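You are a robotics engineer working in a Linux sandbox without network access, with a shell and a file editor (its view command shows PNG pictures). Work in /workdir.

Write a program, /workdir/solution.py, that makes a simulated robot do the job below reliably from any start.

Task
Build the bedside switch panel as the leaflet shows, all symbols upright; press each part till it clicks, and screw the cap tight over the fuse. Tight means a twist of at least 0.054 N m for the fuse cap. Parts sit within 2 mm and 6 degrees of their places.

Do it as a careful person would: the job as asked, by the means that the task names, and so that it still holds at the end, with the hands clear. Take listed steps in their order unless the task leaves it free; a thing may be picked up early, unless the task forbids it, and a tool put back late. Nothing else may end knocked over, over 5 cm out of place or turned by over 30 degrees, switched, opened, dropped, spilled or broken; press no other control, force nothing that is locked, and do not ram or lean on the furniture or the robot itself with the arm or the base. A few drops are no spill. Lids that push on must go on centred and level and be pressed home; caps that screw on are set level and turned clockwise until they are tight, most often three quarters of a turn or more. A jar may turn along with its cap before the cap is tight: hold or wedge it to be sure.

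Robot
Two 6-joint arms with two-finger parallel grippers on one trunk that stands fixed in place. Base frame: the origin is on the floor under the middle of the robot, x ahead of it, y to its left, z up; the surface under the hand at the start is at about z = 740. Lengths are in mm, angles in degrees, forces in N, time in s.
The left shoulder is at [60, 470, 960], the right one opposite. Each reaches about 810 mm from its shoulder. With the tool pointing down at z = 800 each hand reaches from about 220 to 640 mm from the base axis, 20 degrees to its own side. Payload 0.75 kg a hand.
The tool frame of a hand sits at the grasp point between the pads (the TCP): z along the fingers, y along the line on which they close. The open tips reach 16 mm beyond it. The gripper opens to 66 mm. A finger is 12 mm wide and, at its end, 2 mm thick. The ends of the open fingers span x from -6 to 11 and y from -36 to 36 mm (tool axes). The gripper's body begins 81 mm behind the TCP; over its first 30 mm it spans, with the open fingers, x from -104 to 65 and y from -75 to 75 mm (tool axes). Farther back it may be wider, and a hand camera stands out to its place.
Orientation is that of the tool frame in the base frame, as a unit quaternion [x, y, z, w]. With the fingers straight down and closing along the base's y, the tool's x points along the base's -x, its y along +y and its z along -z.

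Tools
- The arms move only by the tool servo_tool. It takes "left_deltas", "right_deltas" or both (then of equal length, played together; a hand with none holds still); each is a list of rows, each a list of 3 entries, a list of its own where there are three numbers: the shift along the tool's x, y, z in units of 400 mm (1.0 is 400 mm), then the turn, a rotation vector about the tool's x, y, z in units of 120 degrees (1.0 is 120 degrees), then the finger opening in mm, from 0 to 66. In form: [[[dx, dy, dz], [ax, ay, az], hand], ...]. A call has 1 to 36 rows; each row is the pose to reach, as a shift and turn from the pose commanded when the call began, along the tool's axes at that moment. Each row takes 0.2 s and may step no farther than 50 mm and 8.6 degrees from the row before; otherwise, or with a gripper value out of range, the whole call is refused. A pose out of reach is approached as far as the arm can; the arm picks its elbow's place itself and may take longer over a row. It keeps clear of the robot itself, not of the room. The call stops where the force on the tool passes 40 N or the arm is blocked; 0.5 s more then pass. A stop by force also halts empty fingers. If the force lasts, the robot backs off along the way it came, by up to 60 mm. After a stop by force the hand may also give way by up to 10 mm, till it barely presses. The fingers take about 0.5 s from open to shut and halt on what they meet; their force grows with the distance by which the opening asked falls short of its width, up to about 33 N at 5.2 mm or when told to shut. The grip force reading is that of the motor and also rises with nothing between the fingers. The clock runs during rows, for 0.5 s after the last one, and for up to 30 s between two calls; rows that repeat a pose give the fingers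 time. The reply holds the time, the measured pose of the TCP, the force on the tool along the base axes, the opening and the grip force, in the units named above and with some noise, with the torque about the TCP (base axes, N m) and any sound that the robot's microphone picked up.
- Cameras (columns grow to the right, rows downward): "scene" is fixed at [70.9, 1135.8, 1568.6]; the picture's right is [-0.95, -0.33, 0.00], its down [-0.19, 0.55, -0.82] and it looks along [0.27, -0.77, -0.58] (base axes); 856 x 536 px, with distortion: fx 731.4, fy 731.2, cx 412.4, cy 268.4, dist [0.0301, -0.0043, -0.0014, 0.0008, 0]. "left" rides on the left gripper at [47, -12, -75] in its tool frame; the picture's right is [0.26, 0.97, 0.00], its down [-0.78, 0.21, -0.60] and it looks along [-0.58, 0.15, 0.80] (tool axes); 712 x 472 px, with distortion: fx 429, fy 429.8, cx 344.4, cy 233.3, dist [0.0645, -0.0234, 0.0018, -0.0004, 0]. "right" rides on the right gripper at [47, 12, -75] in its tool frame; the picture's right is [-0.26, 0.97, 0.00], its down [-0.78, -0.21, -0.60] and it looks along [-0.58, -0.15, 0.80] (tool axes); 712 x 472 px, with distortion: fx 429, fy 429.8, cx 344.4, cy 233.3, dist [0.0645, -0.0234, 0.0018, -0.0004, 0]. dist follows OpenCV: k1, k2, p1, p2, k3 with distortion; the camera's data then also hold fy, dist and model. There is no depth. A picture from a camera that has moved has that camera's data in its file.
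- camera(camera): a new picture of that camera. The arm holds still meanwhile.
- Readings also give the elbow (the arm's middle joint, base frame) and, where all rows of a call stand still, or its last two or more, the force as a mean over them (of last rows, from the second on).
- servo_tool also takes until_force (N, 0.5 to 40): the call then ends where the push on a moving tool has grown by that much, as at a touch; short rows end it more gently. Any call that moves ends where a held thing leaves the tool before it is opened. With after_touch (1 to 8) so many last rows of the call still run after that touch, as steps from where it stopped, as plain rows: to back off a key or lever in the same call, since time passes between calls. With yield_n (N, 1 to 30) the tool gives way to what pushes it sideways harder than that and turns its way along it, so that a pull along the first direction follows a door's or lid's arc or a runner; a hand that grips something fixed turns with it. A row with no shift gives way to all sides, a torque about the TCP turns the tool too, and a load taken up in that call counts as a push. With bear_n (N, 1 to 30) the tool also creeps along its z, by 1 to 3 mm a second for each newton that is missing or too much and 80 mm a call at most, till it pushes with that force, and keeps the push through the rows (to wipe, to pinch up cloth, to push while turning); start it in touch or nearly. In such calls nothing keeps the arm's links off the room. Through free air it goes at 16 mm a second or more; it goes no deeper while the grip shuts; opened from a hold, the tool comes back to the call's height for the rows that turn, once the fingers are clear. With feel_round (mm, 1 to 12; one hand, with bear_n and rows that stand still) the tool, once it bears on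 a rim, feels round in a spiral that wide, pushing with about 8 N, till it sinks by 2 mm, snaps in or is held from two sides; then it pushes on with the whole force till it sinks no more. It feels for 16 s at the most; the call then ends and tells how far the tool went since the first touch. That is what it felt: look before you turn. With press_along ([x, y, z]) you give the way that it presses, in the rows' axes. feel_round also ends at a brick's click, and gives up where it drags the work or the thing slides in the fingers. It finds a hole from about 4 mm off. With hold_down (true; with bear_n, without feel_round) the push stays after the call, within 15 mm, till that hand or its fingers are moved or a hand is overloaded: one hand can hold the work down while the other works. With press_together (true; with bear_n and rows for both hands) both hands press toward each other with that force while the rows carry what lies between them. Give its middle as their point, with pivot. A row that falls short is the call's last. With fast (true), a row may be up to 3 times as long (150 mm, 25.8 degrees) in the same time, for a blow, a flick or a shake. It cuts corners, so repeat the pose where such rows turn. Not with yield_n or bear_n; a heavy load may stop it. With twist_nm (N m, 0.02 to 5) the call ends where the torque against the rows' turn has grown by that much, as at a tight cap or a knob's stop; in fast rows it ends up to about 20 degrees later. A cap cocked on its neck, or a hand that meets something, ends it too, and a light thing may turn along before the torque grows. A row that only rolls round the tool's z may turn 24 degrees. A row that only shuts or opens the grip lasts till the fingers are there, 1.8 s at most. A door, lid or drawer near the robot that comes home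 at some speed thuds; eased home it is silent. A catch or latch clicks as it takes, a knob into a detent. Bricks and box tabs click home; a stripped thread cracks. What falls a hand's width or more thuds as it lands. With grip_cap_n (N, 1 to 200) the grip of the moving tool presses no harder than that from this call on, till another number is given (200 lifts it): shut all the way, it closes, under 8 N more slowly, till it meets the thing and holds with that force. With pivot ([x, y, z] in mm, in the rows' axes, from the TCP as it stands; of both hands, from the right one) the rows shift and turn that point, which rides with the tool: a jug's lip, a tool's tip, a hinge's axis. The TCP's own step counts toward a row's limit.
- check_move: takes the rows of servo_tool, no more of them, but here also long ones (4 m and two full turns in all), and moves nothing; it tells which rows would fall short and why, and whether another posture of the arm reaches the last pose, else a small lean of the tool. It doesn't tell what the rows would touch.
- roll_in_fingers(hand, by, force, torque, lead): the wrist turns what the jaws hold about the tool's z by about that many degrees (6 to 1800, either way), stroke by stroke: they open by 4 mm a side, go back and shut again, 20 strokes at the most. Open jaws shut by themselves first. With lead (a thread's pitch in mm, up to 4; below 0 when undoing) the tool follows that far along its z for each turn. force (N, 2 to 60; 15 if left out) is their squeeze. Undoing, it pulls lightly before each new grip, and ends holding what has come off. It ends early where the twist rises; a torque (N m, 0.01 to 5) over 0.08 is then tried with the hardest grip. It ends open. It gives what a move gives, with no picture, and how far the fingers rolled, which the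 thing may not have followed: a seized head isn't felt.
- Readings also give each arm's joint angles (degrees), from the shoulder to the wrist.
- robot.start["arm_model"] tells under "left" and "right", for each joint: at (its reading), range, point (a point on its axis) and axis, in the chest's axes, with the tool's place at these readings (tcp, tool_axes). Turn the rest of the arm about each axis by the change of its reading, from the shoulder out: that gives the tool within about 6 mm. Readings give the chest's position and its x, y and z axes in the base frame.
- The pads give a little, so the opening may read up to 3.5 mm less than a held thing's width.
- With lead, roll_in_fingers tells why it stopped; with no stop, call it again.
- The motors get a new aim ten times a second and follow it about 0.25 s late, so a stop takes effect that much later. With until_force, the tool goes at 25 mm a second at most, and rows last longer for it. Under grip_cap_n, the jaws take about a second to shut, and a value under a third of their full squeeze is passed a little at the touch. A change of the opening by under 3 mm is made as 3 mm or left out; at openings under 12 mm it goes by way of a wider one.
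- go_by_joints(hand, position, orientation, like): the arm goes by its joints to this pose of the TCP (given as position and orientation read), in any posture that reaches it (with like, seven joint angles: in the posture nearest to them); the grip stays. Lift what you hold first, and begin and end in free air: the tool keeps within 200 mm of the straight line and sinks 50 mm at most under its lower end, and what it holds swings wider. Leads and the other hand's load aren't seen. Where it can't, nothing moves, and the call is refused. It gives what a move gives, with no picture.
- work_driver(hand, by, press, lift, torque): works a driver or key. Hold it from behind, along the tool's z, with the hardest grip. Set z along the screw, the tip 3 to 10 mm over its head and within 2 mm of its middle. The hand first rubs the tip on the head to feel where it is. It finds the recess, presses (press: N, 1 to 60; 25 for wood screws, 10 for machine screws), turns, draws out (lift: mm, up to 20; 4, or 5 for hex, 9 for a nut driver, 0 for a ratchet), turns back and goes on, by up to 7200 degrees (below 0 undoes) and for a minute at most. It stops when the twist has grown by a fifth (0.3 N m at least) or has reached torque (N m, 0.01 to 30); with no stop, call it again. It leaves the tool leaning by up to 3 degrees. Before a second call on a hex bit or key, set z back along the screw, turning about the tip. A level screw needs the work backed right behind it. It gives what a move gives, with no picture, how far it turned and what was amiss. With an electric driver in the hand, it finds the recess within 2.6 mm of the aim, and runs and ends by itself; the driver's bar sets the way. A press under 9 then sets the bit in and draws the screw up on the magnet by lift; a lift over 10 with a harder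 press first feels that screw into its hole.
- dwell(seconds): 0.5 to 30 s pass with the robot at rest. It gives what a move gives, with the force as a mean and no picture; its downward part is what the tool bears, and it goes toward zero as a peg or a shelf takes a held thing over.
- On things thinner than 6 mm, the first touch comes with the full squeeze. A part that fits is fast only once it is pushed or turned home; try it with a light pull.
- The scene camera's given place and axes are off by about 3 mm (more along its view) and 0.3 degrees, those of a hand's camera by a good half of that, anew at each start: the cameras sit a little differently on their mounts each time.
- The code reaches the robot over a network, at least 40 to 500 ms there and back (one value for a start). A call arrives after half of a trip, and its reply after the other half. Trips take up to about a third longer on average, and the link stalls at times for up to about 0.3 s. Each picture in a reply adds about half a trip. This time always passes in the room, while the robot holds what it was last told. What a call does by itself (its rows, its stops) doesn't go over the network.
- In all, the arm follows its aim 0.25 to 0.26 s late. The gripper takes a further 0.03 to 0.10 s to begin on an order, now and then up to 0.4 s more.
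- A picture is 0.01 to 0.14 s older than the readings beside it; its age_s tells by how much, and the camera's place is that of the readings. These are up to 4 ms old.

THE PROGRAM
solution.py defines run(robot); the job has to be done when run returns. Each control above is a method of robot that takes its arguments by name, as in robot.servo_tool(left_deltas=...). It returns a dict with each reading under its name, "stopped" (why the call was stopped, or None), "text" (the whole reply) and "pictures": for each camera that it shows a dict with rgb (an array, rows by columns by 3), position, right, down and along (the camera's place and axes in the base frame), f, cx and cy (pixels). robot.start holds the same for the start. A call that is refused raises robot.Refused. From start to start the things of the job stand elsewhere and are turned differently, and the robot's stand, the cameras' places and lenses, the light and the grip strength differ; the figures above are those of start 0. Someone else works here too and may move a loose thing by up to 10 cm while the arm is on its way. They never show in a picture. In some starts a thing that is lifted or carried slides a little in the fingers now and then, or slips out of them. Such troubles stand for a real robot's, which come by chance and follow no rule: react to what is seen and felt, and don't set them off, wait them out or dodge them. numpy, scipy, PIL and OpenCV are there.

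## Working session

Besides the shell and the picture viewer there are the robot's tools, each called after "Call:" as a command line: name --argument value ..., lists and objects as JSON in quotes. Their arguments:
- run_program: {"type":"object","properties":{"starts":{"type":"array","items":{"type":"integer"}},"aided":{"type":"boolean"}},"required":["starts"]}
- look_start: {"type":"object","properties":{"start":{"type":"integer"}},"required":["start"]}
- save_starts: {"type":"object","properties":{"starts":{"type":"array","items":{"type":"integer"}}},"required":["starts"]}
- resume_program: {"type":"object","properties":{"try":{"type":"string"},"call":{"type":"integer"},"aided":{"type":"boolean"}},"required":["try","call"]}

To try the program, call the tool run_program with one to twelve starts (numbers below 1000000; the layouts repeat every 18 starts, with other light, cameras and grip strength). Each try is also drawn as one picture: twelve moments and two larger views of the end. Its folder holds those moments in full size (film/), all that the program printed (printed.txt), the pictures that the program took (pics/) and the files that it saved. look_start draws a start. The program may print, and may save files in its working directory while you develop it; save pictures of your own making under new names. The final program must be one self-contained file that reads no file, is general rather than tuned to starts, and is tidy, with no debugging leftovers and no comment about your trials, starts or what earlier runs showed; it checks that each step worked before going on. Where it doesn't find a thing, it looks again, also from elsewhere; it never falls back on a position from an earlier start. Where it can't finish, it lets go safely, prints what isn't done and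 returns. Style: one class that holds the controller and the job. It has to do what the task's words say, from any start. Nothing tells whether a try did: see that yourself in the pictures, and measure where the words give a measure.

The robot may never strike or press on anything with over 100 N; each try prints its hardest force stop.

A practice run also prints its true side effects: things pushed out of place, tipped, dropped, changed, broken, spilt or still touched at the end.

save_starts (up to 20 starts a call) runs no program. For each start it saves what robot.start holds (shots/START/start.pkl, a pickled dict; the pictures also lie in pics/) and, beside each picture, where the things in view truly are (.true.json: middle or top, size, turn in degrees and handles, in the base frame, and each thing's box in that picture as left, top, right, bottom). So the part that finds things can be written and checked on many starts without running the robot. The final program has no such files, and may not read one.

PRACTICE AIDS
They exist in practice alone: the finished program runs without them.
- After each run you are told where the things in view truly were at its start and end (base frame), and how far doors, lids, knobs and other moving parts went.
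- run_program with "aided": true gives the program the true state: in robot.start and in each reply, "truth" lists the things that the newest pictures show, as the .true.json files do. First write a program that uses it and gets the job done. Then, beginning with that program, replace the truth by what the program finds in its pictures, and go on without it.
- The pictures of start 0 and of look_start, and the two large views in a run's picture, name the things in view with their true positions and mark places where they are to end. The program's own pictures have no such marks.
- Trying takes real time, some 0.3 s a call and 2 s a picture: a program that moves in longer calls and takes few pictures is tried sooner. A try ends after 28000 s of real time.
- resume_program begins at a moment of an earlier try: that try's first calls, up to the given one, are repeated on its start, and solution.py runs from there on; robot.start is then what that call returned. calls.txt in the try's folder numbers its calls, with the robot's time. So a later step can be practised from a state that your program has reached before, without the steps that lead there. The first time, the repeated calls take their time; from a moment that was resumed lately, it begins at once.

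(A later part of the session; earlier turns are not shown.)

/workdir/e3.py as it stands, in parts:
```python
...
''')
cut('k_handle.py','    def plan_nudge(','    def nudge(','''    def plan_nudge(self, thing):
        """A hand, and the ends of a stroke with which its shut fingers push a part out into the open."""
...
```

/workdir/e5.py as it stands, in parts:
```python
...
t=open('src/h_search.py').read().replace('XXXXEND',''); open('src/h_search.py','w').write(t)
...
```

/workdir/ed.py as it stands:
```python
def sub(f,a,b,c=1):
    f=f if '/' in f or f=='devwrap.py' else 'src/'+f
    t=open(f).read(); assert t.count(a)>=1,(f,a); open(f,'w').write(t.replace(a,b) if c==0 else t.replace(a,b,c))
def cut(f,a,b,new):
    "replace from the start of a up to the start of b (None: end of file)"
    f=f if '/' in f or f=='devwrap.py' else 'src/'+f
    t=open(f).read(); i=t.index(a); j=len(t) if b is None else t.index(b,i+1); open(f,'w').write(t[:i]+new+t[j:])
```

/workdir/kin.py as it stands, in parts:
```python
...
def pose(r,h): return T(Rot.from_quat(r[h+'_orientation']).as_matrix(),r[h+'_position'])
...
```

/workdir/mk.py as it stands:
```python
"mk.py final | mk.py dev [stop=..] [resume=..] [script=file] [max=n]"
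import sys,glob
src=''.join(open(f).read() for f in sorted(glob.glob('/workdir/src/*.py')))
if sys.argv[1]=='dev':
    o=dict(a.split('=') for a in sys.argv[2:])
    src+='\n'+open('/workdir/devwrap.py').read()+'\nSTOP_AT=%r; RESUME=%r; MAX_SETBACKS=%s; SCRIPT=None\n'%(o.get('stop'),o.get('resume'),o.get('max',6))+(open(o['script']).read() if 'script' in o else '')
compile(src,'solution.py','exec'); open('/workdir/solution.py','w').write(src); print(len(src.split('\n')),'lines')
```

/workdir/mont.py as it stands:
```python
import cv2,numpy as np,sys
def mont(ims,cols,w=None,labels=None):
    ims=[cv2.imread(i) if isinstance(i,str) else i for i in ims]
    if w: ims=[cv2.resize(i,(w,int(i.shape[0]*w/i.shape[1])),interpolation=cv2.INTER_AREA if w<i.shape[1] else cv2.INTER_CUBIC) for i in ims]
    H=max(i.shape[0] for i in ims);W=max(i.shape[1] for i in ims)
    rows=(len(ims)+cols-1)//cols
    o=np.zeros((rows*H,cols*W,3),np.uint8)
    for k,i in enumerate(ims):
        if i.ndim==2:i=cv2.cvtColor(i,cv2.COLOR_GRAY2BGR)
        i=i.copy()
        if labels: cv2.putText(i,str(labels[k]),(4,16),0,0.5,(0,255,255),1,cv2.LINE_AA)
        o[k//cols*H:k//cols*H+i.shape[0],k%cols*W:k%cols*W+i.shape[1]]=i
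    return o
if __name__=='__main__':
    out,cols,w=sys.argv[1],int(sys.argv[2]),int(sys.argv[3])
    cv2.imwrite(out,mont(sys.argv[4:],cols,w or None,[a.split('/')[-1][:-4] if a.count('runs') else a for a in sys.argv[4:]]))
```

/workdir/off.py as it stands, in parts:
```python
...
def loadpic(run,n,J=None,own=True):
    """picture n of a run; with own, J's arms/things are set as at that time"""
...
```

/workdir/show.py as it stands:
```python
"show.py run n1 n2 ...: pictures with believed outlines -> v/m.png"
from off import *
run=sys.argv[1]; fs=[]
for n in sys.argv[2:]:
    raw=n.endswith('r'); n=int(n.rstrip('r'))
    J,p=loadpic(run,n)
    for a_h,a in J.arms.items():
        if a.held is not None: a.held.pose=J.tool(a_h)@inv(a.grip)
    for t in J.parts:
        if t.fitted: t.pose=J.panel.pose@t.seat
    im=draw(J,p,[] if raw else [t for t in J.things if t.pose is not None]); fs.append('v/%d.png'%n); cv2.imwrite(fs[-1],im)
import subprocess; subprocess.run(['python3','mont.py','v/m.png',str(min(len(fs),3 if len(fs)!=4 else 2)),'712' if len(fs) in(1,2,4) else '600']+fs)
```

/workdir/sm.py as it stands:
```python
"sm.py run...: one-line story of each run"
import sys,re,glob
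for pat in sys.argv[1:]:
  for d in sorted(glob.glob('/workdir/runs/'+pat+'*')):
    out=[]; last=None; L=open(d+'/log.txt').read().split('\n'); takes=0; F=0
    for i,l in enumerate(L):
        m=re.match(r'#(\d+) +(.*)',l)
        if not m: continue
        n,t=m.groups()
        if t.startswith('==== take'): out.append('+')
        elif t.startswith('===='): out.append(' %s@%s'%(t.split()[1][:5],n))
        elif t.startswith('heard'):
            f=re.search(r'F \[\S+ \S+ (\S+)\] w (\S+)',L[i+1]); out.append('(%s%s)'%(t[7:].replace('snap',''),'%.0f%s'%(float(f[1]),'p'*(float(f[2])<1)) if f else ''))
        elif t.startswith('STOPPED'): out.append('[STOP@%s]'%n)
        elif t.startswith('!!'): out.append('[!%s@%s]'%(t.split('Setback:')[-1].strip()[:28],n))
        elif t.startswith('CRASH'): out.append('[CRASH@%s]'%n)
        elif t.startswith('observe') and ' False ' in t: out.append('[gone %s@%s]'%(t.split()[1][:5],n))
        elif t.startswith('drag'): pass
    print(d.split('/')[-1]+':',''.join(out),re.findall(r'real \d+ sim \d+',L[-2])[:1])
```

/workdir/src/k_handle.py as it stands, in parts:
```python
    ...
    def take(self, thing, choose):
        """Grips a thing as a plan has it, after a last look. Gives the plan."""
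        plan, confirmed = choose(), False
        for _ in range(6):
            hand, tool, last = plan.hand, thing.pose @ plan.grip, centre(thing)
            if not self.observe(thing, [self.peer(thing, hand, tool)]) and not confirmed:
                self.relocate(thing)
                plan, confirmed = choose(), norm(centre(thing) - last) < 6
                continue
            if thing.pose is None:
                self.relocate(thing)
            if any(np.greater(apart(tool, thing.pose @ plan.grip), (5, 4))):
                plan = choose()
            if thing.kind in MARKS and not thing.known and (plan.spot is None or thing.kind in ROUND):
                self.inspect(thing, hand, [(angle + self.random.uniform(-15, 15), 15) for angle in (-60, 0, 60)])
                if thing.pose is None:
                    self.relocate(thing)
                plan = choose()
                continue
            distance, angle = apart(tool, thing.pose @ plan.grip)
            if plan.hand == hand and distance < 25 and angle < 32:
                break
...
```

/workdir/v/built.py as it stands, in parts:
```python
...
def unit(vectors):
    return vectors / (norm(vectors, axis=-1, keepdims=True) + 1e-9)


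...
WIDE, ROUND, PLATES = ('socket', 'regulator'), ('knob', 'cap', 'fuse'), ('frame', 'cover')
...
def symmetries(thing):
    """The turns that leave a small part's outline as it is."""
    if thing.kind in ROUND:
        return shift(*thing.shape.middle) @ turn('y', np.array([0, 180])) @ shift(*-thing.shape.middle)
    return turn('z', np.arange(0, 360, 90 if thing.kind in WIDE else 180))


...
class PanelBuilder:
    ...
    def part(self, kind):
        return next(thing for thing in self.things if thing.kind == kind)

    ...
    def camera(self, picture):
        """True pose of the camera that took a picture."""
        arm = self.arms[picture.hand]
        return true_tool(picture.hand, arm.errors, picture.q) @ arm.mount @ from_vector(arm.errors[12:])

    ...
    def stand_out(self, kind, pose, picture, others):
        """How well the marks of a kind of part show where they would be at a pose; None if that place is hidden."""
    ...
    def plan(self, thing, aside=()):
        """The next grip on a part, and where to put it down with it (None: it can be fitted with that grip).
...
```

```bash
cd /workdir && cat lg.sh; grep -E '####|====|aloft|observe|SETBACK|plan|check|turned' runs/083_start53/log.txt | cut -c1-200 | head -100
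```

```text
#!/bin/bash
# lg.sh run [from] [to] [pattern]
awk -F'[# ]' -v a=${2:-0} -v b=${3:-99999} '!/^#/ || ($2>=a && $2<=b)' runs/$1/log.txt | grep -v "  find" | grep -E "${4:-.}" | cut -c1-${W:-150}
#683 #### DROPPED fuse ((20, 0), 70) [{'name': 'fuse', 'centre': [338.0, 60.0, 817.0], 'size': [5.0, 5.0, 25.0], 'yaw': -121.0, 'tilt': 0, 'foot_top_z': [804.0, 829.0]}]
#683 ==== fuse real 8 sim 1105
#696   aloft fuse True 0.52/419 off [-37.7 31.7 6.0 0.1 -0.5 90.7] | true fuse d=[4.3 3.1 0.1] y-121 t0 z804.0
#696 ==== take fuse real 31 sim 1132
#696   plan fuse left lean 25 q [63.0 29.0 96.0 -28.0 46.0 78.0] -> None 0.1s
#698   observe fuse True 0.86/75 [342.0 62.8 64.6] y-30.0 t0.4  moved 0.5 5.2 | true fuse d=[3.9 2.8 0.1] y-121 t0 z804.0
#698   plan fuse left lean 25 q [64.0 31.0 94.0 -28.0 50.0 83.0] -> None 0.1s
#702 ==== insert fuse real 39 sim 1142
#716   check fuse True | true fuse d=[5.7 2.1 0.1] y-110 t0 z798.0
#716 ==== cap real 63 sim 1160
#716   plan cap right lean 0 q [41.0 49.0 70.0 -1.0 62.0 14.0] -> None 0.1s
#719   observe cap True 0.61/77 [460.9 -121.2 0.0] y-154.9 t0.0 known moved 0.3 0.0 | true cap d=[6.9 3.8 0.5] y-177 t0 z740.0
#727 #### DROPPED cap ((56, -20), 90) [{'name': 'fuse cap', 'centre': [317.0, 23.0, 818.0], 'size': [18.0, 18.0, 19.0], 'yaw': -26.0, 'tilt': 0, 'foot_top_z': [808.0, 827.0]}]
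#727 ==== cap real 83 sim 1182
#740   aloft cap True 0.40/262 off [0.8 15.1 -0.2 1.4 -0.9 84.5] | true cap d=[5.3 2.8 -0.4] y-26 t0 z808.0
#740 ==== take cap real 106 sim 1209
#740   plan cap left lean 1 q [59.0 40.0 73.0 1.0 68.0 32.0] -> None 0.1s
#742   observe cap True 0.76/74 [322.6 26.1 68.1] y2.2 t1.5 known moved 0.3 1.0 | true cap d=[5.4 3.1 -0.4] y-26 t0 z808.0
#751 #### DROPPED cap ((0, 0), 85) [{'name': 'fuse cap', 'centre': [344.0, 82.0, 814.0], 'size': [18.0, 18.0, 19.0], 'yaw': 55.0, 'tilt': 0, 'foot_top_z': [804.0, 823.0]}]
#751 ==== cap real 122 sim 1225
#763   aloft cap True 0.38/253 off [-60.4 36.3 -4.0 2.0 -1.2 98.3] | true cap d=[4.6 2.8 -0.2] y55 t0 z804.0
#763 ==== take cap real 143 sim 1248
#763   plan cap left lean 2 q [53.0 34.0 85.0 1.0 62.0 66.0] -> None 0.1s
#765   observe cap True 0.65/77 [349.0 85.3 64.3] y7.9 t2.0 known moved 0.4 4.7 | true cap d=[4.7 3.3 -0.2] y55 t0 z804.0
#765   plan cap left lean 2 q [53.0 34.0 85.0 1.0 61.0 61.0] -> None 0.1s
#768 ==== insert cap real 151 sim 1257
#777 ==== turn cap real 168 sim 1266
#900    turned 948 2 4 4 5 -1 0 5 3 1 2 -2 2 -1 -1 5 -4 5 3 0 3 0 2 0 0 5 2 2 2 8 5 3 3 6 8 2 7 8 2 -3 9 2 0 7 5 -1 -2 3 5 0 3 6 5 -1 3 4 0 2 3 3 4 -2 -2 0 2 -3 -1 6 -1 -2 2 3 -3 -1 6 10 26 32 28 26
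#909 ==== knob real 425 sim 1427
#909   plan knob right lean 12 q [55.0 32.0 104.0 -18.0 46.0 100.0] -> None 0.1s
#912   observe knob True 0.69/90 [340.2 -151.5 10.0] y-91.5 t0.0 known moved 0.7 3.9 | true knob d=[6.2 3.5 0.5] y106 t0 z750.0
#922 #### DROPPED knob ((45, 35), 90) [{'name': 'regulator knob', 'centre': [423.0, -116.0, 751.0], 'size': [24.0, 24.0, 15.0], 'yaw': -22.0, 'tilt': 87, 'foot_top_z': [736.0, 766.0]}]
#922 ==== knob real 444 sim 1448
#935   aloft knob False 0.40/551 off  
#946   observe knob True 0.69/162 [425.8 -118.6 11.7] y-100.3 t90.0  moved 0.7 1.7 | true knob d=[4.2 4.8 0.7] y-22 t87 z736.0
#946 ==== take knob real 486 sim 1496
#946   plan knob right lean 0 q [45.0 46.0 76.0 -1.0 59.0 -37.0] -> [413.7 -87.6 11.7] y100.0 t90.0 5.4s
#948   observe knob True 0.87/92 [427.1 -119.1 11.7] y-100.0 t90.0  moved 1.4 0.3 | true knob d=[5.4 4.3 0.7] y-22 t87 z736.0
#954   observe knob True 0.73/277 [430.0 -104.5 11.7] y79.4 t90.0 known moved 14.9 180.0 | true knob d=[5.6 4.2 0.7] y-22 t87 z736.0
#954   plan knob right lean 41 q [33.0 38.0 107.0 81.0 30.0 58.0] -> [460.0 -185.0 0.0] y-100.0 t0.0 7.7s
#956   observe knob True 0.72/92 [430.7 -104.7 11.7] y76.9 t90.0 known moved 0.8 2.5 | true knob d=[6.0 4.0 0.7] y-22 t87 z736.0
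#966 ==== take knob real 541 sim 1546
#966   plan knob right lean 25 q [27.0 37.0 101.0 37.0 33.0 -86.0] -> None 0.1s
#968   observe knob True 0.69/92 [460.2 -184.8 0.0] y-98.4 t0.0 known moved 0.8 1.6 | true knob d=[6.2 2.2 0.5] y94 t0 z740.0
#976 #### DROPPED knob ((-20, -10), 85) [{'name': 'regulator knob', 'centre': [342.0, 97.0, 816.0], 'size': [24.0, 24.0, 15.0], 'yaw': 102.0, 'tilt': 83, 'foot_top_z': [799.0, 832.0]}]
#976 ==== knob real 553 sim 1559
#989   aloft knob True 0.35/164 off [-65.3 -29.5 8.1 83.1 -71.4 80.2] | true knob d=[4.1 3.5 -0.2] y102 t83 z799.0
#989 ==== take knob real 579 sim 1586
#989   plan knob left lean 7 q [54.0 30.0 92.0 -5.0 57.0 -113.0] -> [383.7 242.6 11.7] y-100.0 t90.0 8.0s
#991   observe knob True 0.95/92 [353.6 101.3 76.7] y9.4 t96.8  moved 0.5 0.1 | true knob d=[4.3 3.1 -0.2] y102 t83 z799.0
#997   observe knob True 0.90/278 [353.5 100.8 76.7] y8.9 t96.8  moved 0.5 0.5 | true knob d=[4.2 2.6 -0.2] y102 t83 z799.0
#997   plan knob left lean 7 q [54.0 31.0 92.0 -4.0 57.0 66.0] -> [383.7 242.6 11.7] y-100.0 t90.0 7.3s
#999   observe knob True 0.91/92 [353.3 101.1 76.7] y9.8 t96.8  moved 0.4 0.9 | true knob d=[4.0 2.8 -0.2] y102 t83 z799.0
#1005   observe knob True 0.93/277 [353.6 100.9 76.7] y9.0 t96.8  moved 0.4 0.8 | true knob d=[4.2 2.7 -0.2] y102 t83 z799.0
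#1005   plan knob left lean 7 q [54.0 31.0 92.0 -5.0 57.0 66.0] -> [383.7 242.6 11.7] y-100.0 t90.0 7.7s
#1007   observe knob True 0.88/92 [353.5 101.5 76.7] y9.6 t96.8  moved 0.6 0.5 | true knob d=[4.2 3.3 -0.2] y102 t83 z799.0
#1013   observe knob True 0.90/277 [353.5 102.2 76.7] y9.3 t96.8  moved 0.7 0.2 | true knob d=[4.2 4.0 -0.2] y102 t83 z799.0
#1013   plan knob left lean 7 q [54.0 30.0 92.0 -5.0 57.0 67.0] -> [383.7 242.6 11.7] y-100.0 t90.0 7.2s
#1015   observe knob True 0.91/92 [353.2 101.3 76.7] y9.6 t96.8  moved 1.0 0.2 | true knob d=[3.9 3.0 -0.2] y102 t83 z799.0
#1021   observe knob True 0.87/278 [353.6 101.9 76.7] y8.8 t96.8  moved 0.7 0.8 | true knob d=[4.3 3.7 -0.2] y102 t83 z799.0
#1021   plan knob left lean 7 q [54.0 30.0 92.0 -4.0 57.0 66.0] -> [383.7 242.6 11.7] y-100.0 t90.0 7.9s
#1023   observe knob True 0.88/92 [353.4 101.3 76.7] y9.8 t96.8  moved 0.6 1.0 | true knob d=[4.0 3.1 -0.2] y102 t83 z799.0
#1029   observe knob True 0.92/276 [353.5 101.7 76.7] y9.2 t96.8  moved 0.4 0.6 | true knob d=[4.2 3.5 -0.2] y102 t83 z799.0
#1029   plan knob left lean 7 q [54.0 30.0 92.0 -5.0 57.0 67.0] -> [383.7 242.6 11.7] y-100.0 t90.0 7.4s
#1031   observe knob True 0.86/92 [353.2 101.6 76.7] y9.5 t96.8  moved 0.4 0.3 | true knob d=[3.9 3.3 -0.2] y102 t83 z799.0
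#1037   observe knob True 0.87/278 [353.5 102.1 76.7] y9.0 t96.8  moved 0.6 0.4 | true knob d=[4.1 3.9 -0.2] y102 t83 z799.0
#1037   plan knob left lean 7 q [54.0 30.0 92.0 -5.0 57.0 66.0] -> [383.7 242.6 11.7] y-100.0 t90.0 7.3s
#1037 !! SETBACK <run_path>.Setback: it could not be made out
#1037 ==== take knob real 716 sim 1701
#1037   plan knob left lean 7 q [54.0 31.0 92.0 -5.0 56.0 66.0] -> [383.7 242.6 11.7] y-100.0 t90.0 8.1s
#1039   observe knob True 0.86/92 [353.1 101.5 76.7] y9.6 t96.8  moved 0.7 0.6 | true knob d=[3.8 3.3 -0.2] y102 t83 z799.0
#1045   observe knob True 0.88/277 [353.5 101.1 76.7] y9.2 t96.8  moved 0.5 0.4 | true knob d=[4.1 2.9 -0.2] y102 t83 z799.0
#1045   plan knob left lean 7 q [54.0 31.0 92.0 -5.0 56.0 67.0] -> [383.7 242.6 11.7] y-100.0 t90.0 7.3s
#1047   observe knob True 0.86/92 [353.6 101.1 76.7] y9.6 t96.8  moved 0.1 0.5 | true knob d=[4.2 2.9 -0.2] y102 t83 z799.0
#1053   observe knob True 0.89/278 [353.8 100.7 76.7] y8.8 t96.8  moved 0.4 0.8 | true knob d=[4.4 2.6 -0.2] y102 t83 z799.0
#1053   plan knob left lean 7 q [54.0 31.0 92.0 -5.0 56.0 66.0] -> [383.7 242.6 11.7] y-100.0 t90.0 7.4s
#1055   observe knob True 0.87/92 [353.2 101.2 76.7] y9.5 t96.8  moved 0.7 0.7 | true knob d=[3.9 2.9 -0.2] y102 t83 z799.0
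#1061   observe knob True 0.95/276 [353.5 101.6 76.7] y9.5 t96.8  moved 0.5 0.0 | true knob d=[4.2 3.4 -0.2] y102 t83 z799.0
#1061   plan knob left lean 7 q [54.0 31.0 92.0 -5.0 56.0 67.0] -> [383.7 242.6 11.7] y-100.0 t90.0 7.5s
#1063   observe knob True 0.89/92 [353.5 101.5 76.7] y9.9 t96.8  moved 0.1 0.5 | true knob d=[4.2 3.2 -0.2] y102 t83 z799.0
#1069   observe knob True 0.89/277 [353.7 101.0 76.7] y9.4 t96.8  moved 0.5 0.6 | true knob d=[4.3 2.8 -0.2] y102 t83 z799.0
#1069   plan knob left lean 7 q [54.0 31.0 92.0 -5.0 57.0 67.0] -> [383.7 242.6 11.7] y-100.0 t90.0 7.4s
#1071   observe knob True 0.87/92 [353.3 101.3 76.7] y9.7 t96.8  moved 0.5 0.4 | true knob d=[3.9 3.0 -0.2] y102 t83 z799.0
#1077   observe knob True 0.83/278 [353.6 101.6 76.7] y8.5 t96.8  moved 0.4 1.2 | true knob d=[4.2 3.5 -0.2] y102 t83 z799.0
#1077   plan knob left lean 7 q [54.0 31.0 92.0 -5.0 56.0 66.0] -> [383.7 242.6 11.7] y-100.0 t90.0 7.0s
#1079   observe knob True 0.88/92 [353.3 101.2 76.7] y9.5 t96.8  moved 0.5 1.0 | true knob d=[3.9 2.9 -0.2] y102 t83 z799.0
#1085   observe knob True 0.92/277 [353.6 100.7 76.7] y8.9 t96.8  moved 0.5 0.6 | true knob d=[4.3 2.6 -0.2] y102 t83 z799.0
#1085   plan knob left lean 7 q [54.0 31.0 92.0 -5.0 56.0 66.0] -> [383.7 242.6 11.7] y-100.0 t90.0 7.3s
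#1085 !! SETBACK <run_path>.Setback: it could not be made out
#1085 ==== take knob real 848 sim 1818
#1085   plan knob left lean 7 q [54.0 31.0 92.0 -5.0 56.0 66.0] -> [383.7 242.6 11.7] y-100.0 t90.0 7.5s
#1087   observe knob True 0.85/92 [353.3 101.5 76.7] y9.7 t96.8  moved 0.9 0.9 | true knob d=[3.9 3.3 -0.2] y102 t83 z799.0
#1093   observe knob True 0.91/276 [353.4 101.7 76.7] y9.9 t96.8  moved 0.2 0.2 | true knob d=[4.1 3.4 -0.2] y102 t83 z799.0
#1093   plan knob left lean 7 q [54.0 31.0 92.0 -5.0 57.0 67.0] -> [383.7 242.6 11.7] y-100.0 t90.0 7.5s
#1095   observe knob True 0.85/92 [353.4 101.6 76.7] y9.9 t96.8  moved 0.2 0.1 | true knob d=[4.1 3.3 -0.2] y102 t83 z799.0
#1101   observe knob True 0.86/277 [353.7 102.0 76.7] y8.7 t96.8  moved 0.5 1.2 | true knob d=[4.3 3.8 -0.2] y102 t83 z799.0
#1101   plan knob left lean 7 q [54.0 31.0 92.0 -5.0 56.0 66.0] -> [383.7 242.6 11.7] y-100.0 t90.0 7.6s
#1103   observe knob True 0.88/92 [353.4 101.4 76.7] y9.5 t96.8  moved 0.7 0.8 | true knob d=[4.0 3.2 -0.2] y102 t83 z799.0
#1109   observe knob True 0.93/278 [353.6 100.7 76.7] y8.6 t96.8  moved 0.7 0.9 | true knob d=[4.2 2.6 -0.2] y102 t83 z799.0
#1109   plan knob left lean 7 q [54.0 31.0 92.0 -5.0 56.0 66.0] -> [383.7 242.6 11.7] y-100.0 t90.0 6.9s
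```

```bash
cd /workdir && cat > an53.py <<'E'
from off import *
run='083_start53'
for n in (991,993,995,997,1001,1003,1005):
    J,p=loadpic(run,n); t=J.part('knob'); cam=J.camera(p)
    print(n,[('%.2f'%(-unit(cam[:3,3]-q[:3,3])@q[:3,2]),J.stand_out('knob',q,p,[])) for q in t.pose@symmetries(t)],(cam[:3,3]-t.pose[:3,3]).round())
E
python3 an53.py; python3 show.py 083_start53 993r 995r 997r
```

```text
991 [('0.32', None), ('-0.40', None)] [ 31.  19. 157.]
993 [('0.18', None), ('-0.27', None)] [ -0.  91. 145.]
995 [('-0.32', None), ('0.24', None)] [-83.  50. 145.]
997 [('-0.45', None), ('0.38', None)] [-90. -41. 144.]
1001 [('0.19', None), ('-0.27', None)] [ -0.  90. 144.]
1003 [('-0.32', None), ('0.24', None)] [-83.  50. 144.]
1005 [('-0.47', None), ('0.39', None)] [-97. -19. 144.]
```

View /workdir/v/m.png

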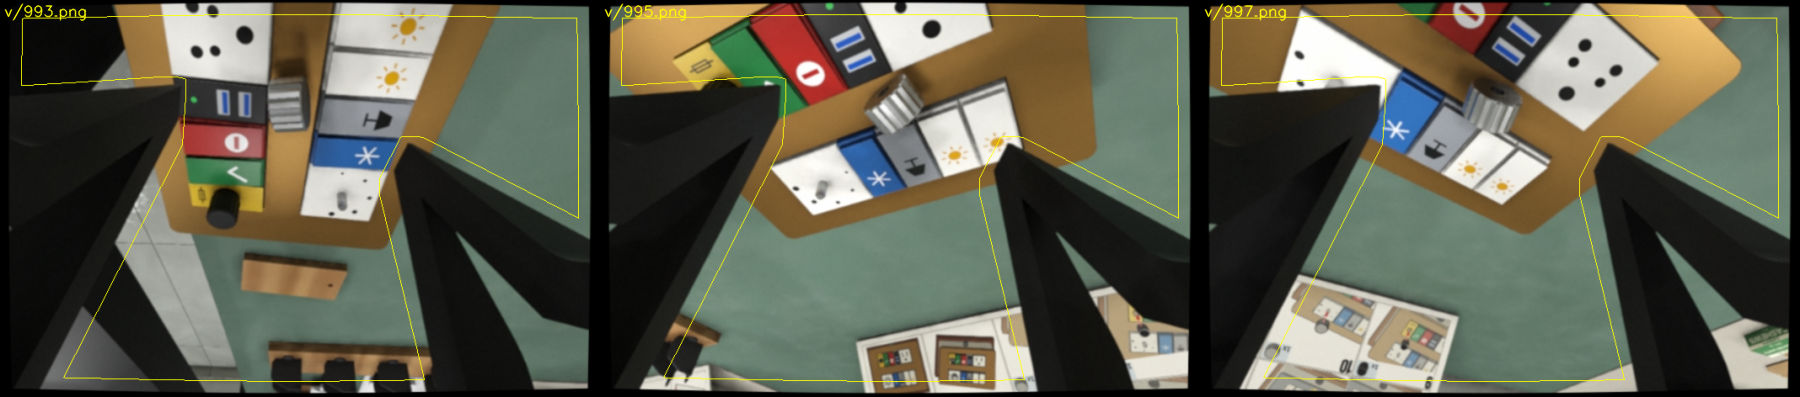

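```bash
cd /workdir && python3 - <<'E'
from ed import *
sub('k_handle.py',"""        plan, confirmed = choose(), False
        for _ in range(6):""","""        plan, confirmed = choose(), False
        for count in range(6):""")
sub('k_handle.py',"(plan.spot is None or thing.kind in ROUND):","(plan.spot is None or thing.kind in ROUND and count < 2):")
E
awk 'length>120' src/*.py; ls runs/083_start53/ck_*; cat > s2.py <<'E'
def SCRIPT(J):
    J.run()
E
python3 mk.py dev resume=083_start53/ck_989.pkl max=5
```

```text
runs/083_start53/ck_1037.pkl
runs/083_start53/ck_1085.pkl
runs/083_start53/ck_1133.pkl
runs/083_start53/ck_1181.pkl
runs/083_start53/ck_1229.pkl
runs/083_start53/ck_1277.pkl
runs/083_start53/ck_683.pkl
runs/083_start53/ck_696.pkl
runs/083_start53/ck_702.pkl
runs/083_start53/ck_716.pkl
runs/083_start53/ck_727.pkl
runs/083_start53/ck_740.pkl
runs/083_start53/ck_751.pkl
runs/083_start53/ck_763.pkl
runs/083_start53/ck_768.pkl
runs/083_start53/ck_777.pkl
runs/083_start53/ck_909.pkl
runs/083_start53/ck_922.pkl
runs/083_start53/ck_946.pkl
runs/083_start53/ck_966.pkl
runs/083_start53/ck_976.pkl
runs/083_start53/ck_989.pkl
2296 lines
```

```bash
cd /workdir && sed -n '305,314p' runs/083_start53/calls.txt | cut -c1-100; grep -c . runs/083_start53/calls.txt; grep -n "1586\|1585" runs/083_start53/calls.txt | cut -c1-100
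```

```text
305 534.6 s camera
306 535.8 s servo_tool
307 536.6 s servo_tool
308 538.2 s servo_tool
309 539.1 s servo_tool
310 540.5 s servo_tool
311 546.8 s servo_tool
312 546.9 s camera
313 548.1 s servo_tool
314 549.0 s servo_tool
1277
988:988 1586.1 s servo_tool
989:989 1586.3 s camera
```

```bash
cd /workdir && python3 mk.py dev max=14
```

```text
2296 lines
```

Call:
run_program --starts '[55,56,57,58]' --aided true

```text
start 55: the program ran to its end; ended at 1368 s after 939 calls; force stops 0; side effects: none; picture: runs/084_start55/film.png
truly, at the start (base frame, mm): switch panel base middle [579.0, 184.0, 766.0], turned -92.0 degrees; fuse middle [436.0, -114.0, 756.0], turned -91.0 degrees; grid frame middle [552.0, 446.0, 745.0], turned 72.0 degrees; light switch middle [340.0, 308.0, 751.0], turned -19.0 degrees; light switch middle [341.0, 145.0, 751.0], turned 3.0 degrees; lamp switch middle [365.0, 75.0, 751.0], turned -13.0 degrees; cooling switch middle [420.0, 178.0, 751.0], turned -90.0 degrees; fan regulator middle [414.0, -5.0, 761.0], turned 136.0 degrees; socket module middle [388.0, 539.0, 755.0], turned -173.0 degrees; charger module middle [377.0, -260.0, 751.0], turned -30.0 degrees; privacy switch middle [401.0, 409.0, 751.0], turned 75.0 degrees; housekeeping switch middle [446.0, 112.0, 751.0], turned -65.0 degrees; fuse holder middle [321.0, 400.0, 751.0], turned -36.0 degrees; fuse cap middle [354.0, 238.0, 749.0], turned 88.0 degrees; cover plate middle [559.0, -66.0, 745.0], turned -92.0 degrees; regulator knob middle [307.0, 80.0, 747.0], turned 173.0 degrees
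truly, at the end (base frame, mm): switch panel base middle [370.0, 139.0, 766.0], turned -87.0 degrees; grid frame middle [370.0, 139.0, 793.0], turned -87.0 degrees; light switch middle [403.0, 175.0, 795.0], turned -87.0 degrees; light switch middle [402.0, 197.0, 795.0], turned -87.0 degrees; lamp switch middle [404.0, 152.0, 795.0], turned -87.0 degrees; cooling switch middle [405.0, 130.0, 795.0], turned -87.0 degrees; fan regulator middle [407.0, 96.0, 798.0], turned -87.0 degrees; socket module middle [333.0, 182.0, 793.0], turned -87.0 degrees; charger module middle [334.0, 149.0, 793.0], turned -87.0 degrees; privacy switch middle [336.0, 126.0, 795.0], turned -87.0 degrees; housekeeping switch middle [337.0, 104.0, 795.0], turned -87.0 degrees; fuse holder middle [338.0, 81.0, 795.0], turned -87.0 degrees; fuse cap middle [338.0, 81.0, 818.0], turned -118.0 degrees; cover plate middle [370.0, 139.0, 799.0], turned -87.0 degrees; regulator knob middle [407.0, 96.0, 816.0], turned -118.0 degrees; pickle pot middle [424.0, 667.0, 759.0], turned -90.0 degrees
The panel is built.

start 56: the program ran to its end; ended at 1656 s after 1045 calls; force stops 1, the hardest at 40 N; side effects: none; picture: runs/084_start56/film.png
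truly, at the start (base frame, mm): switch panel base middle [586.0, -38.0, 766.0], turned -93.0 degrees; fuse middle [405.0, -319.0, 756.0], turned -83.0 degrees; grid frame middle [580.0, 207.0, 745.0], turned -110.0 degrees; light switch middle [317.0, 277.0, 751.0], turned 125.0 degrees; light switch middle [349.0, -431.0, 751.0], turned -140.0 degrees; lamp switch middle [381.0, 259.0, 751.0], turned 1.0 degrees; cooling switch middle [421.0, 80.0, 757.0], turned -112.0 degrees; fan regulator middle [351.0, 19.0, 761.0], turned 155.0 degrees; socket module middle [416.0, 147.0, 755.0], turned -96.0 degrees; charger module middle [433.0, -1.0, 751.0], turned 174.0 degrees; privacy switch middle [354.0, -59.0, 751.0], turned 57.0 degrees; housekeeping switch middle [368.0, -144.0, 751.0], turned 37.0 degrees; fuse holder middle [338.0, 158.0, 751.0], turned -76.0 degrees; fuse cap middle [584.0, -492.0, 749.0], turned 145.0 degrees; cover plate middle [569.0, -288.0, 745.0], turned -80.0 degrees; regulator knob middle [435.0, -167.0, 747.0], turned 130.0 degrees
truly, at the end (base frame, mm): switch panel base middle [358.0, -3.0, 766.0], turned -89.0 degrees; fuse middle [323.0, -59.0, 811.0], turned -74.0 degrees; grid frame middle [358.0, -3.0, 793.0], turned -89.0 degrees; light switch middle [392.0, 54.0, 795.0], turned -89.0 degrees; light switch middle [392.0, 31.0, 795.0], turned -89.0 degrees; lamp switch middle [393.0, 9.0, 795.0], turned -89.0 degrees; cooling switch middle [393.0, -14.0, 795.0], turned -89.0 degrees; fan regulator middle [393.0, -47.0, 798.0], turned -89.0 degrees; socket module middle [322.0, 42.0, 793.0], turned -89.0 degrees; charger module middle [323.0, 8.0, 793.0], turned -90.0 degrees; privacy switch middle [323.0, -14.0, 795.0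], turned -90.0 degrees; housekeeping switch middle [323.0, -37.0, 795.0], turned -90.0 degrees; fuse holder middle [323.0, -59.0, 795.0], turned -89.0 degrees; fuse cap middle [323.0, -59.0, 818.0], turned 85.0 degrees; cover plate middle [358.0, -3.0, 799.0], turned -89.0 degrees; regulator knob middle [393.0, -47.0, 816.0], turned 137.0 degrees
truly, parts that move: breakfast box left front ear turns from 90 (shut) to 0 (open) degrees: -0 at the start, -0 to -0 on the way, -0 at the end
frame it slipped out of the fingers
frame the panel is not as it was
The panel is built.

start 57: the program ran to its end; ended at 1378 s after 880 calls; force stops 0; side effects: none; picture: runs/084_start57/film.png
truly, at the start (base frame, mm): switch panel base middle [598.0, -30.0, 766.0], turned -92.0 degrees; fuse middle [428.0, -327.0, 756.0], turned -75.0 degrees; grid frame middle [638.0, 263.0, 745.0], turned -177.0 degrees; light switch middle [346.0, 385.0, 751.0], turned -80.0 degrees; light switch middle [319.0, -225.0, 751.0], turned -57.0 degrees; lamp switch middle [464.0, -30.0, 751.0], turned 165.0 degrees; cooling switch middle [343.0, 53.0, 751.0], turned 83.0 degrees; fan regulator middle [395.0, -163.0, 761.0], turned 38.0 degrees; socket module middle [337.0, 135.0, 755.0], turned -174.0 degrees; charger module middle [404.0, -8.0, 751.0], turned 10.0 degrees; privacy switch middle [419.0, 321.0, 751.0], turned 176.0 degrees; housekeeping switch middle [437.0, 66.0, 751.0], turned -8.0 degrees; fuse holder middle [351.0, 226.0, 751.0], turned -65.0 degrees; fuse cap middle [326.0, -128.0, 749.0], turned 143.0 degrees; cover plate middle [571.0, -273.0, 745.0], turned 82.0 degrees; regulator knob middle [605.0, -219.0, 752.0], turned -159.0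 degrees
truly, at the end (base frame, mm): switch panel base middle [374.0, 30.0, 766.0], turned -93.0 degrees; fuse middle [336.0, -24.0, 811.0], turned -103.0 degrees; grid frame middle [374.0, 30.0, 793.0], turned -93.0 degrees; light switch middle [413.0, 84.0, 795.0], turned -93.0 degrees; light switch middle [411.0, 62.0, 795.0], turned -93.0 degrees; lamp switch middle [410.0, 39.0, 795.0], turned -93.0 degrees; cooling switch middle [408.0, 17.0, 795.0], turned -93.0 degrees; fan regulator middle [406.0, -17.0, 798.0], turned -93.0 degrees; socket module middle [342.0, 77.0, 793.0], turned -93.0 degrees; charger module middle [340.0, 43.0, 793.0], turned -94.0 degrees; privacy switch middle [339.0, 21.0, 795.0], turned -93.0 degrees; housekeeping switch middle [337.0, -1.0, 795.0], turned -93.0 degrees; fuse holder middle [336.0, -24.0, 795.0], turned -93.0 degrees; fuse cap middle [336.0, -24.0, 818.0], turned 42.0 degrees; cover plate middle [374.0, 30.0, 799.0], turned 86.0 degrees; regulator knob middle [406.0, -17.0, 816.0], turned 17.0 degrees
The panel is built.

start 58: the program ran to its end; ended at 1262 s after 875 calls; force stops 0; side effects: none; picture: runs/084_start58/film.png
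truly, at the start (base frame, mm): switch panel base middle [552.0, -8.0, 766.0], turned -83.0 degrees; fuse middle [360.0, -325.0, 756.0], turned -91.0 degrees; grid frame middle [516.0, 228.0, 745.0], turned 92.0 degrees; light switch middle [453.0, 381.0, 751.0], turned -86.0 degrees; light switch middle [375.0, -160.0, 751.0], turned 180.0 degrees; lamp switch middle [397.0, 65.0, 751.0], turned 23.0 degrees; cooling switch middle [385.0, 354.0, 751.0], turned 74.0 degrees; fan regulator middle [286.0, -204.0, 761.0], turned -154.0 degrees; socket module middle [355.0, 229.0, 755.0], turned -84.0 degrees; charger module middle [392.0, -15.0, 751.0], turned 68.0 degrees; privacy switch middle [295.0, 68.0, 751.0], turned 107.0 degrees; housekeeping switch middle [367.0, -85.0, 751.0], turned 25.0 degrees; fuse holder middle [292.0, 346.0, 751.0], turned -155.0 degrees; fuse cap middle [325.0, -377.0, 748.0], turned 178.0 degrees; cover plate middle [536.0, -247.0, 745.0], turned 92.0 degrees; regulator knob middle [384.0, -229.0, 747.0], turned -178.0 degrees
truly, at the end (base frame, mm): switch panel base middle [340.0, -10.0, 766.0], turned -80.0 degrees; fuse middle [316.0, -72.0, 811.0], turned -80.0 degrees; grid frame middle [340.0, -10.0, 793.0], turned -80.0 degrees; light switch middle [369.0, 30.0, 795.0], turned -80.0 degrees; light switch middle [365.0, 52.0, 795.0], turned -80.0 degrees; lamp switch middle [373.0, 7.0, 795.0], turned -80.0 degrees; cooling switch middle [377.0, -15.0, 795.0], turned -80.0 degrees; fan regulator middle [383.0, -48.0, 798.0], turned -80.0 degrees; socket module middle [298.0, 28.0, 793.0], turned -80.0 degrees; charger module middle [304.0, -5.0, 793.0], turned -80.0 degrees; privacy switch middle [308.0, -27.0, 795.0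], turned -80.0 degrees; housekeeping switch middle [312.0, -49.0, 795.0], turned -80.0 degrees; fuse holder middle [316.0, -71.0, 795.0], turned -80.0 degrees; fuse cap middle [316.0, -71.0, 818.0], turned 9.0 degrees; cover plate middle [340.0, -10.0, 799.0], turned 100.0 degrees; regulator knob middle [383.0, -48.0, 816.0], turned -86.0 degrees
The panel is built.
```

```bash
cd /workdir; python3 sm.py 084; grep FINAL runs/084*/log.txt; grep -h "turned" runs/084*/log.txt | cut -c1-330
```

```text
084_start55:  surve@0 base@74++++++++ frame@234 inser@243(22) light@259+ inser@284(36p) light@311++ inser@347(15) lamp@361 inser@367(30p) cooli@394+ inser@414(23) regul@430 inser@439(33p) socke@469 inser@474(30p) charg@502+ inser@529(20) priva@547++ inser@582(20) house@597 inser@605(34p) holde@633++ inser@671(25) cover@687 inser@693(20p) fuse@731 inser@739 cap@752 inser@759 turn@768 knob@902 inser@910(25p) clear@936 end@939 end@939 ['real 1756 sim 1368']
084_start56:  surve@0 base@75++++++ frame@197 inser@206[STOP@207][!it slipped out of the finger@207]+ inser@224[!the panel is not as it was@228]+ inser@319(27p) light@371++ inser@408(20) light@423+ inser@445(26p) lamp@474+ inser@498(23) cooli@515 inser@522(22) regul@538 inser@544(29p) socke@572 inser@581() charg@609+ inser@632(19) priva@649+ inser@672[STOP@699](2p) house@700+ inser@723(20) holde@740+ inser@763(29) cover@792 inser@801(33p) fuse@830 inser@838 cap@861 inser@870 turn@877 knob@1007 inser@1014(32p) clear@1042 end@1045 end@1045 ['real 2076 sim 1655']
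084_start57:  surve@0[gone knob@71][gone knob@76] base@81++++++ frame@236 inser@242(33p) light@271++ inser@300(24p) light@327++ inser@358(31p) lamp@388+ inser@407(32p) cooli@435 inser@441(27p) regul@469 inser@475(22) socke@491 inser@497(18) charg@512 inser@518(24) priva@533++ inser@562(19) house@578 inser@584(25p) holde@610+ inser@626(19) cover@642+ inser@663(25p) fuse@689 inser@696 cap@709 inser@716 turn@724 knob@855 inser@863(20) clear@877 end@880 end@880 ['real 1713 sim 1378']
084_start58:  surve@0 base@75++++ frame@168 inser@174(30p) light@209+ inser@228(19) light@245++ inser@281(26) lamp@299 inser@304(20) cooli@319+ inser@339(26p) regul@366 inser@375(32p) socke@404 inser@410(22) charg@428+ inser@453(22p) priva@482 inser@491(26p) house@515+ inser@536(32p) holde@564++ inser@598(25) cover@611 inser@620(27p) fuse@661 inser@667 cap@680+ inser@700 turn@707 knob@838 inser@845(26p) clear@872 end@875 end@875 ['real 1630 sim 1262']
runs/084_start55/log.txt:#939 FINAL ['fuse unseen'] 0.85
runs/084_start56/log.txt:#1045 FINAL [] 0.86
runs/084_start57/log.txt:#880 FINAL [] 0.87
runs/084_start58/log.txt:#875 FINAL [] 0.92
#891    turned 948 -3 10 0 1 -4 -1 6 -5 -3 3 -1 -1 0 3 3 -1 2 -1 6 4 0 4 -1 5 0 6 7 5 7 5 -2 4 -1 7 0 8 -1 2 5 -1 -4 6 -3 6 4 1 5 8 -5 3 -1 2 -1 -1 6 -1 9 -2 6 -1 4 1 4 1 0 -4 3 3 1 7 6 3 2 2 6 28 25 37 15
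#998    turned 948 7 5 5 7 8 5 9 10 7 2 1 0 -1 2 0 -1 -2 -2 1 -3 3 1 1 5 -1 5 3 6 0 5 6 3 -2 1 7 0 0 4 -1 2 6 11 0 8 -4 0 6 3 -5 8 6 8 4 5 2 2 -2 3 -1 4 3 5 1 3 2 1 1 4 2 5 8 2 0 4 7 20 19 41 23
#845    turned 948 0 5 6 3 7 -5 1 -2 2 7 0 3 3 5 -3 0 1 3 2 -7 3 2 4 1 1 5 7 8 6 2 1 2 6 8 7 0 5 -1 5 -2 3 -1 4 6 7 6 0 0 2 6 3 5 2 6 6 6 1 5 0 4 0 3 4 4 1 6 5 1 0 4 4 -1 -2 4 7 37 27 19 38
#827    turned 948 4 0 5 10 2 2 3 8 3 9 3 2 -5 0 0 -2 -2 4 -2 4 7 2 -3 8 6 -2 5 4 3 4 1 2 1 3 3 7 0 4 8 3 -3 2 -1 3 3 10 8 5 1 0 7 3 7 8 -1 6 2 2 2 -2 5 4 5 -1 4 8 -1 -1 -3 4 1 2 3 5 18 38 33 19 33
```

```bash
cd /workdir && grep "check fuse" runs/084_start55/log.txt; W=190 ./lg.sh 084_start56 204 245; echo ...; W=190 ./lg.sh 084_start56 672 700
```

```text
#752   check fuse True | true fuse d=[-3.7 -0.5 0.1] y-14 t0 z798.0
#206 ==== insert frame real 610 sim 393
#207    STOPPED stopped in row 5 (left hand): the held thing left the tool; the commanded pose is now the measured one
#207 !! SETBACK <run_path>.Setback: it slipped out of the fingers
#217   observe frame True 0.81/1001 [584.6 211.6 -0.0] y-109.6 t0.0  moved 0.0 0.0 | true frame d=[3.6 0.6 0.4] y-110 t0 z740.0
#217 ==== take frame real 638 sim 415
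#217   plan frame left lean 12 q [20.0 63.0 44.0 16.0 74.0 -90.0] -> None 0.0s
#219   observe frame True 0.88/382 [584.6 211.6 -0.0] y-109.6 t0.0  moved 0.1 0.0 | true frame d=[3.6 0.6 0.4] y-110 t0 z740.0
#224 ==== insert frame real 648 sim 426
#226   hold frame w 28.1 0.45/210 [0.0 0.0 -0.0 -0.0 -0.0 -0.0] | true frame d=[3.6 0.3 8.8] y-89 t3 z791.0
#226   aim 0.46/32 panel moved [-7.2 -0.1 -0.2 -0.0 0.1 -0.2]
#228   aim 0.49/150 panel moved [0.6 0.3 -0.4 0.0 -0.0 0.1]
#228 !! SETBACK <run_path>.Setback: the panel is not as it was
...
#672 ==== insert privacy real 1412 sim 1134
#674   hold privacy w 43.8 0.71/139 [0.3 0.1 -0.3 0.1 -0.1 -0.2] | true privacy d=[4.1 0.7 0.2] y-89 t0 z818.0
#674   aim 0.69/332 panel moved [-0.2 0.2 1.0 0.2 -0.0 0.1]
#675     slide push 0.0 miss [0.3 1.7 0.2] F [7.2 9.7 -2.5] w 43.8
#676     slide push 0.0 miss [0.1 1.4 0.4] F [5.9 9.6 -1.8] w 43.8
#677     slide push 0.0 miss [-0.7 0.2 0.6] F [6.1 10.1 -1.9] w 43.8
#678     slide push 0.0 miss [0.1 0.2 0.1] F [-0.5 0.1 2.2] w 43.8
#679     slide push 0.0 miss [0.1 -0.4 3.4] F [0.4 1.4 10.1] w 43.8
#680     wiggle 4 miss [-1.7 -3.0 -9.3] F [-1.5 -2.0 2.8]
#681     slide push 0.0 miss [-0.7 -1.3 -0.5] F [-1.9 -1.8 -5.0] w 43.8
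#682     slide push 2.0 miss [-0.2 -1.0 0.4] F [-1.0 -1.4 9.6] w 43.8
#683     slide push 7.0 miss [-0.2 -1.1 0.4] F [-7.0 -9.2 12.0] w 43.8
#684     slide push 12.0 miss [-0.1 -1.1 0.3] F [1.5 1.1 15.8] w 43.8
#685     slide push 17.0 miss [-0.1 -1.2 0.2] F [-0.2 -0.4 18.3] w 43.8
#686     slide push 22.0 miss [0.1 -1.2 0.1] F [-0.5 -1.8 26.9] w 43.8
#693     slide push 2.0 miss [0.0 -1.0 1.4] F [-3.4 -7.1 9.6] w 0.0
#694     slide push 2.0 miss [-0.0 -0.9 1.4] F [-0.4 -1.3 6.2] w 0.0
#695     slide push 7.0 miss [0.1 -0.9 1.4] F [-0.8 -2.3 8.8] w 0.0
#696     slide push 12.0 miss [0.3 -0.9 1.3] F [0.2 -1.6 14.1] w 0.0
#697     slide push 17.0 miss [0.4 -0.9 1.3] F [-0.4 -1.6 23.4] w 0.0
#698     slide push 22.0 miss [0.5 -1.0 1.2] F [-3.0 -5.0 21.9] w 0.0
#699    STOPPED stopped in row 1 (right hand): the force on the tool passed its limit at 40 N (the readings are from after the stop); the commanded pose is now the me
#699     heard: snap
#699     slide push 27.0 miss [1.9 -1.3 0.5] F [3.2 5.3 1.5] w 0.0
#700    press_on [11.2 -35.0 69.7] gap 0.5 9 0
#700 ==== housekeeping real 1457 sim 1171
#700   plan housekeeping right lean 45 q [22.0 38.0 111.0 60.0 57.0 -141.0] -> [340.0 -170.0 0.0] y-60.0 t0.0 1.9s
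```

```bash
cd /workdir && W=190 ./lg.sh 084_start56 228 325 'observe|====|hold|aim|SETB|plan|aloft'; python3 show.py 084_start56 226 228
```

```text
#228   aim 0.49/150 panel moved [0.6 0.3 -0.4 0.0 -0.0 0.1]
#228 !! SETBACK <run_path>.Setback: the panel is not as it was
#285   observe base True 0.88/472 [370.4 3.7 0.0] y-88.7 t0.0  moved 0.3 0.0 | true base d=[3.9 0.7 0.0] y-89 t0 z740.0
#288   hold frame w 28.1 0.43/211 [0.0 0.0 -0.0 -0.0 -0.0 -0.0] | true frame d=[4.6 1.7 8.0] y-20 t4 z752.0
#311 ==== take frame real 842 sim 576
#311   plan frame left lean 24 q [25.0 54.0 66.0 -0.0 38.0 11.0] -> None 0.0s
#313   observe frame True 0.81/334 [611.5 206.1 0.0] y-20.1 t0.0  moved 0.2 0.1 | true frame d=[4.5 1.1 0.5] y-20 t0 z740.0
#319 ==== insert frame real 853 sim 591
#321   hold frame w 28.4 0.79/193 [0.9 0.4 0.4 -0.2 0.3 -0.4] | true frame d=[3.7 0.4 -0.1] y-90 t0 z805.0
#321   aim 0.63/35 panel moved [-0.3 0.6 0.3 -0.0 0.0 -0.4]
#323   aim 0.72/89 panel moved [0.2 0.1 -0.1 0.1 0.0 0.1]
```

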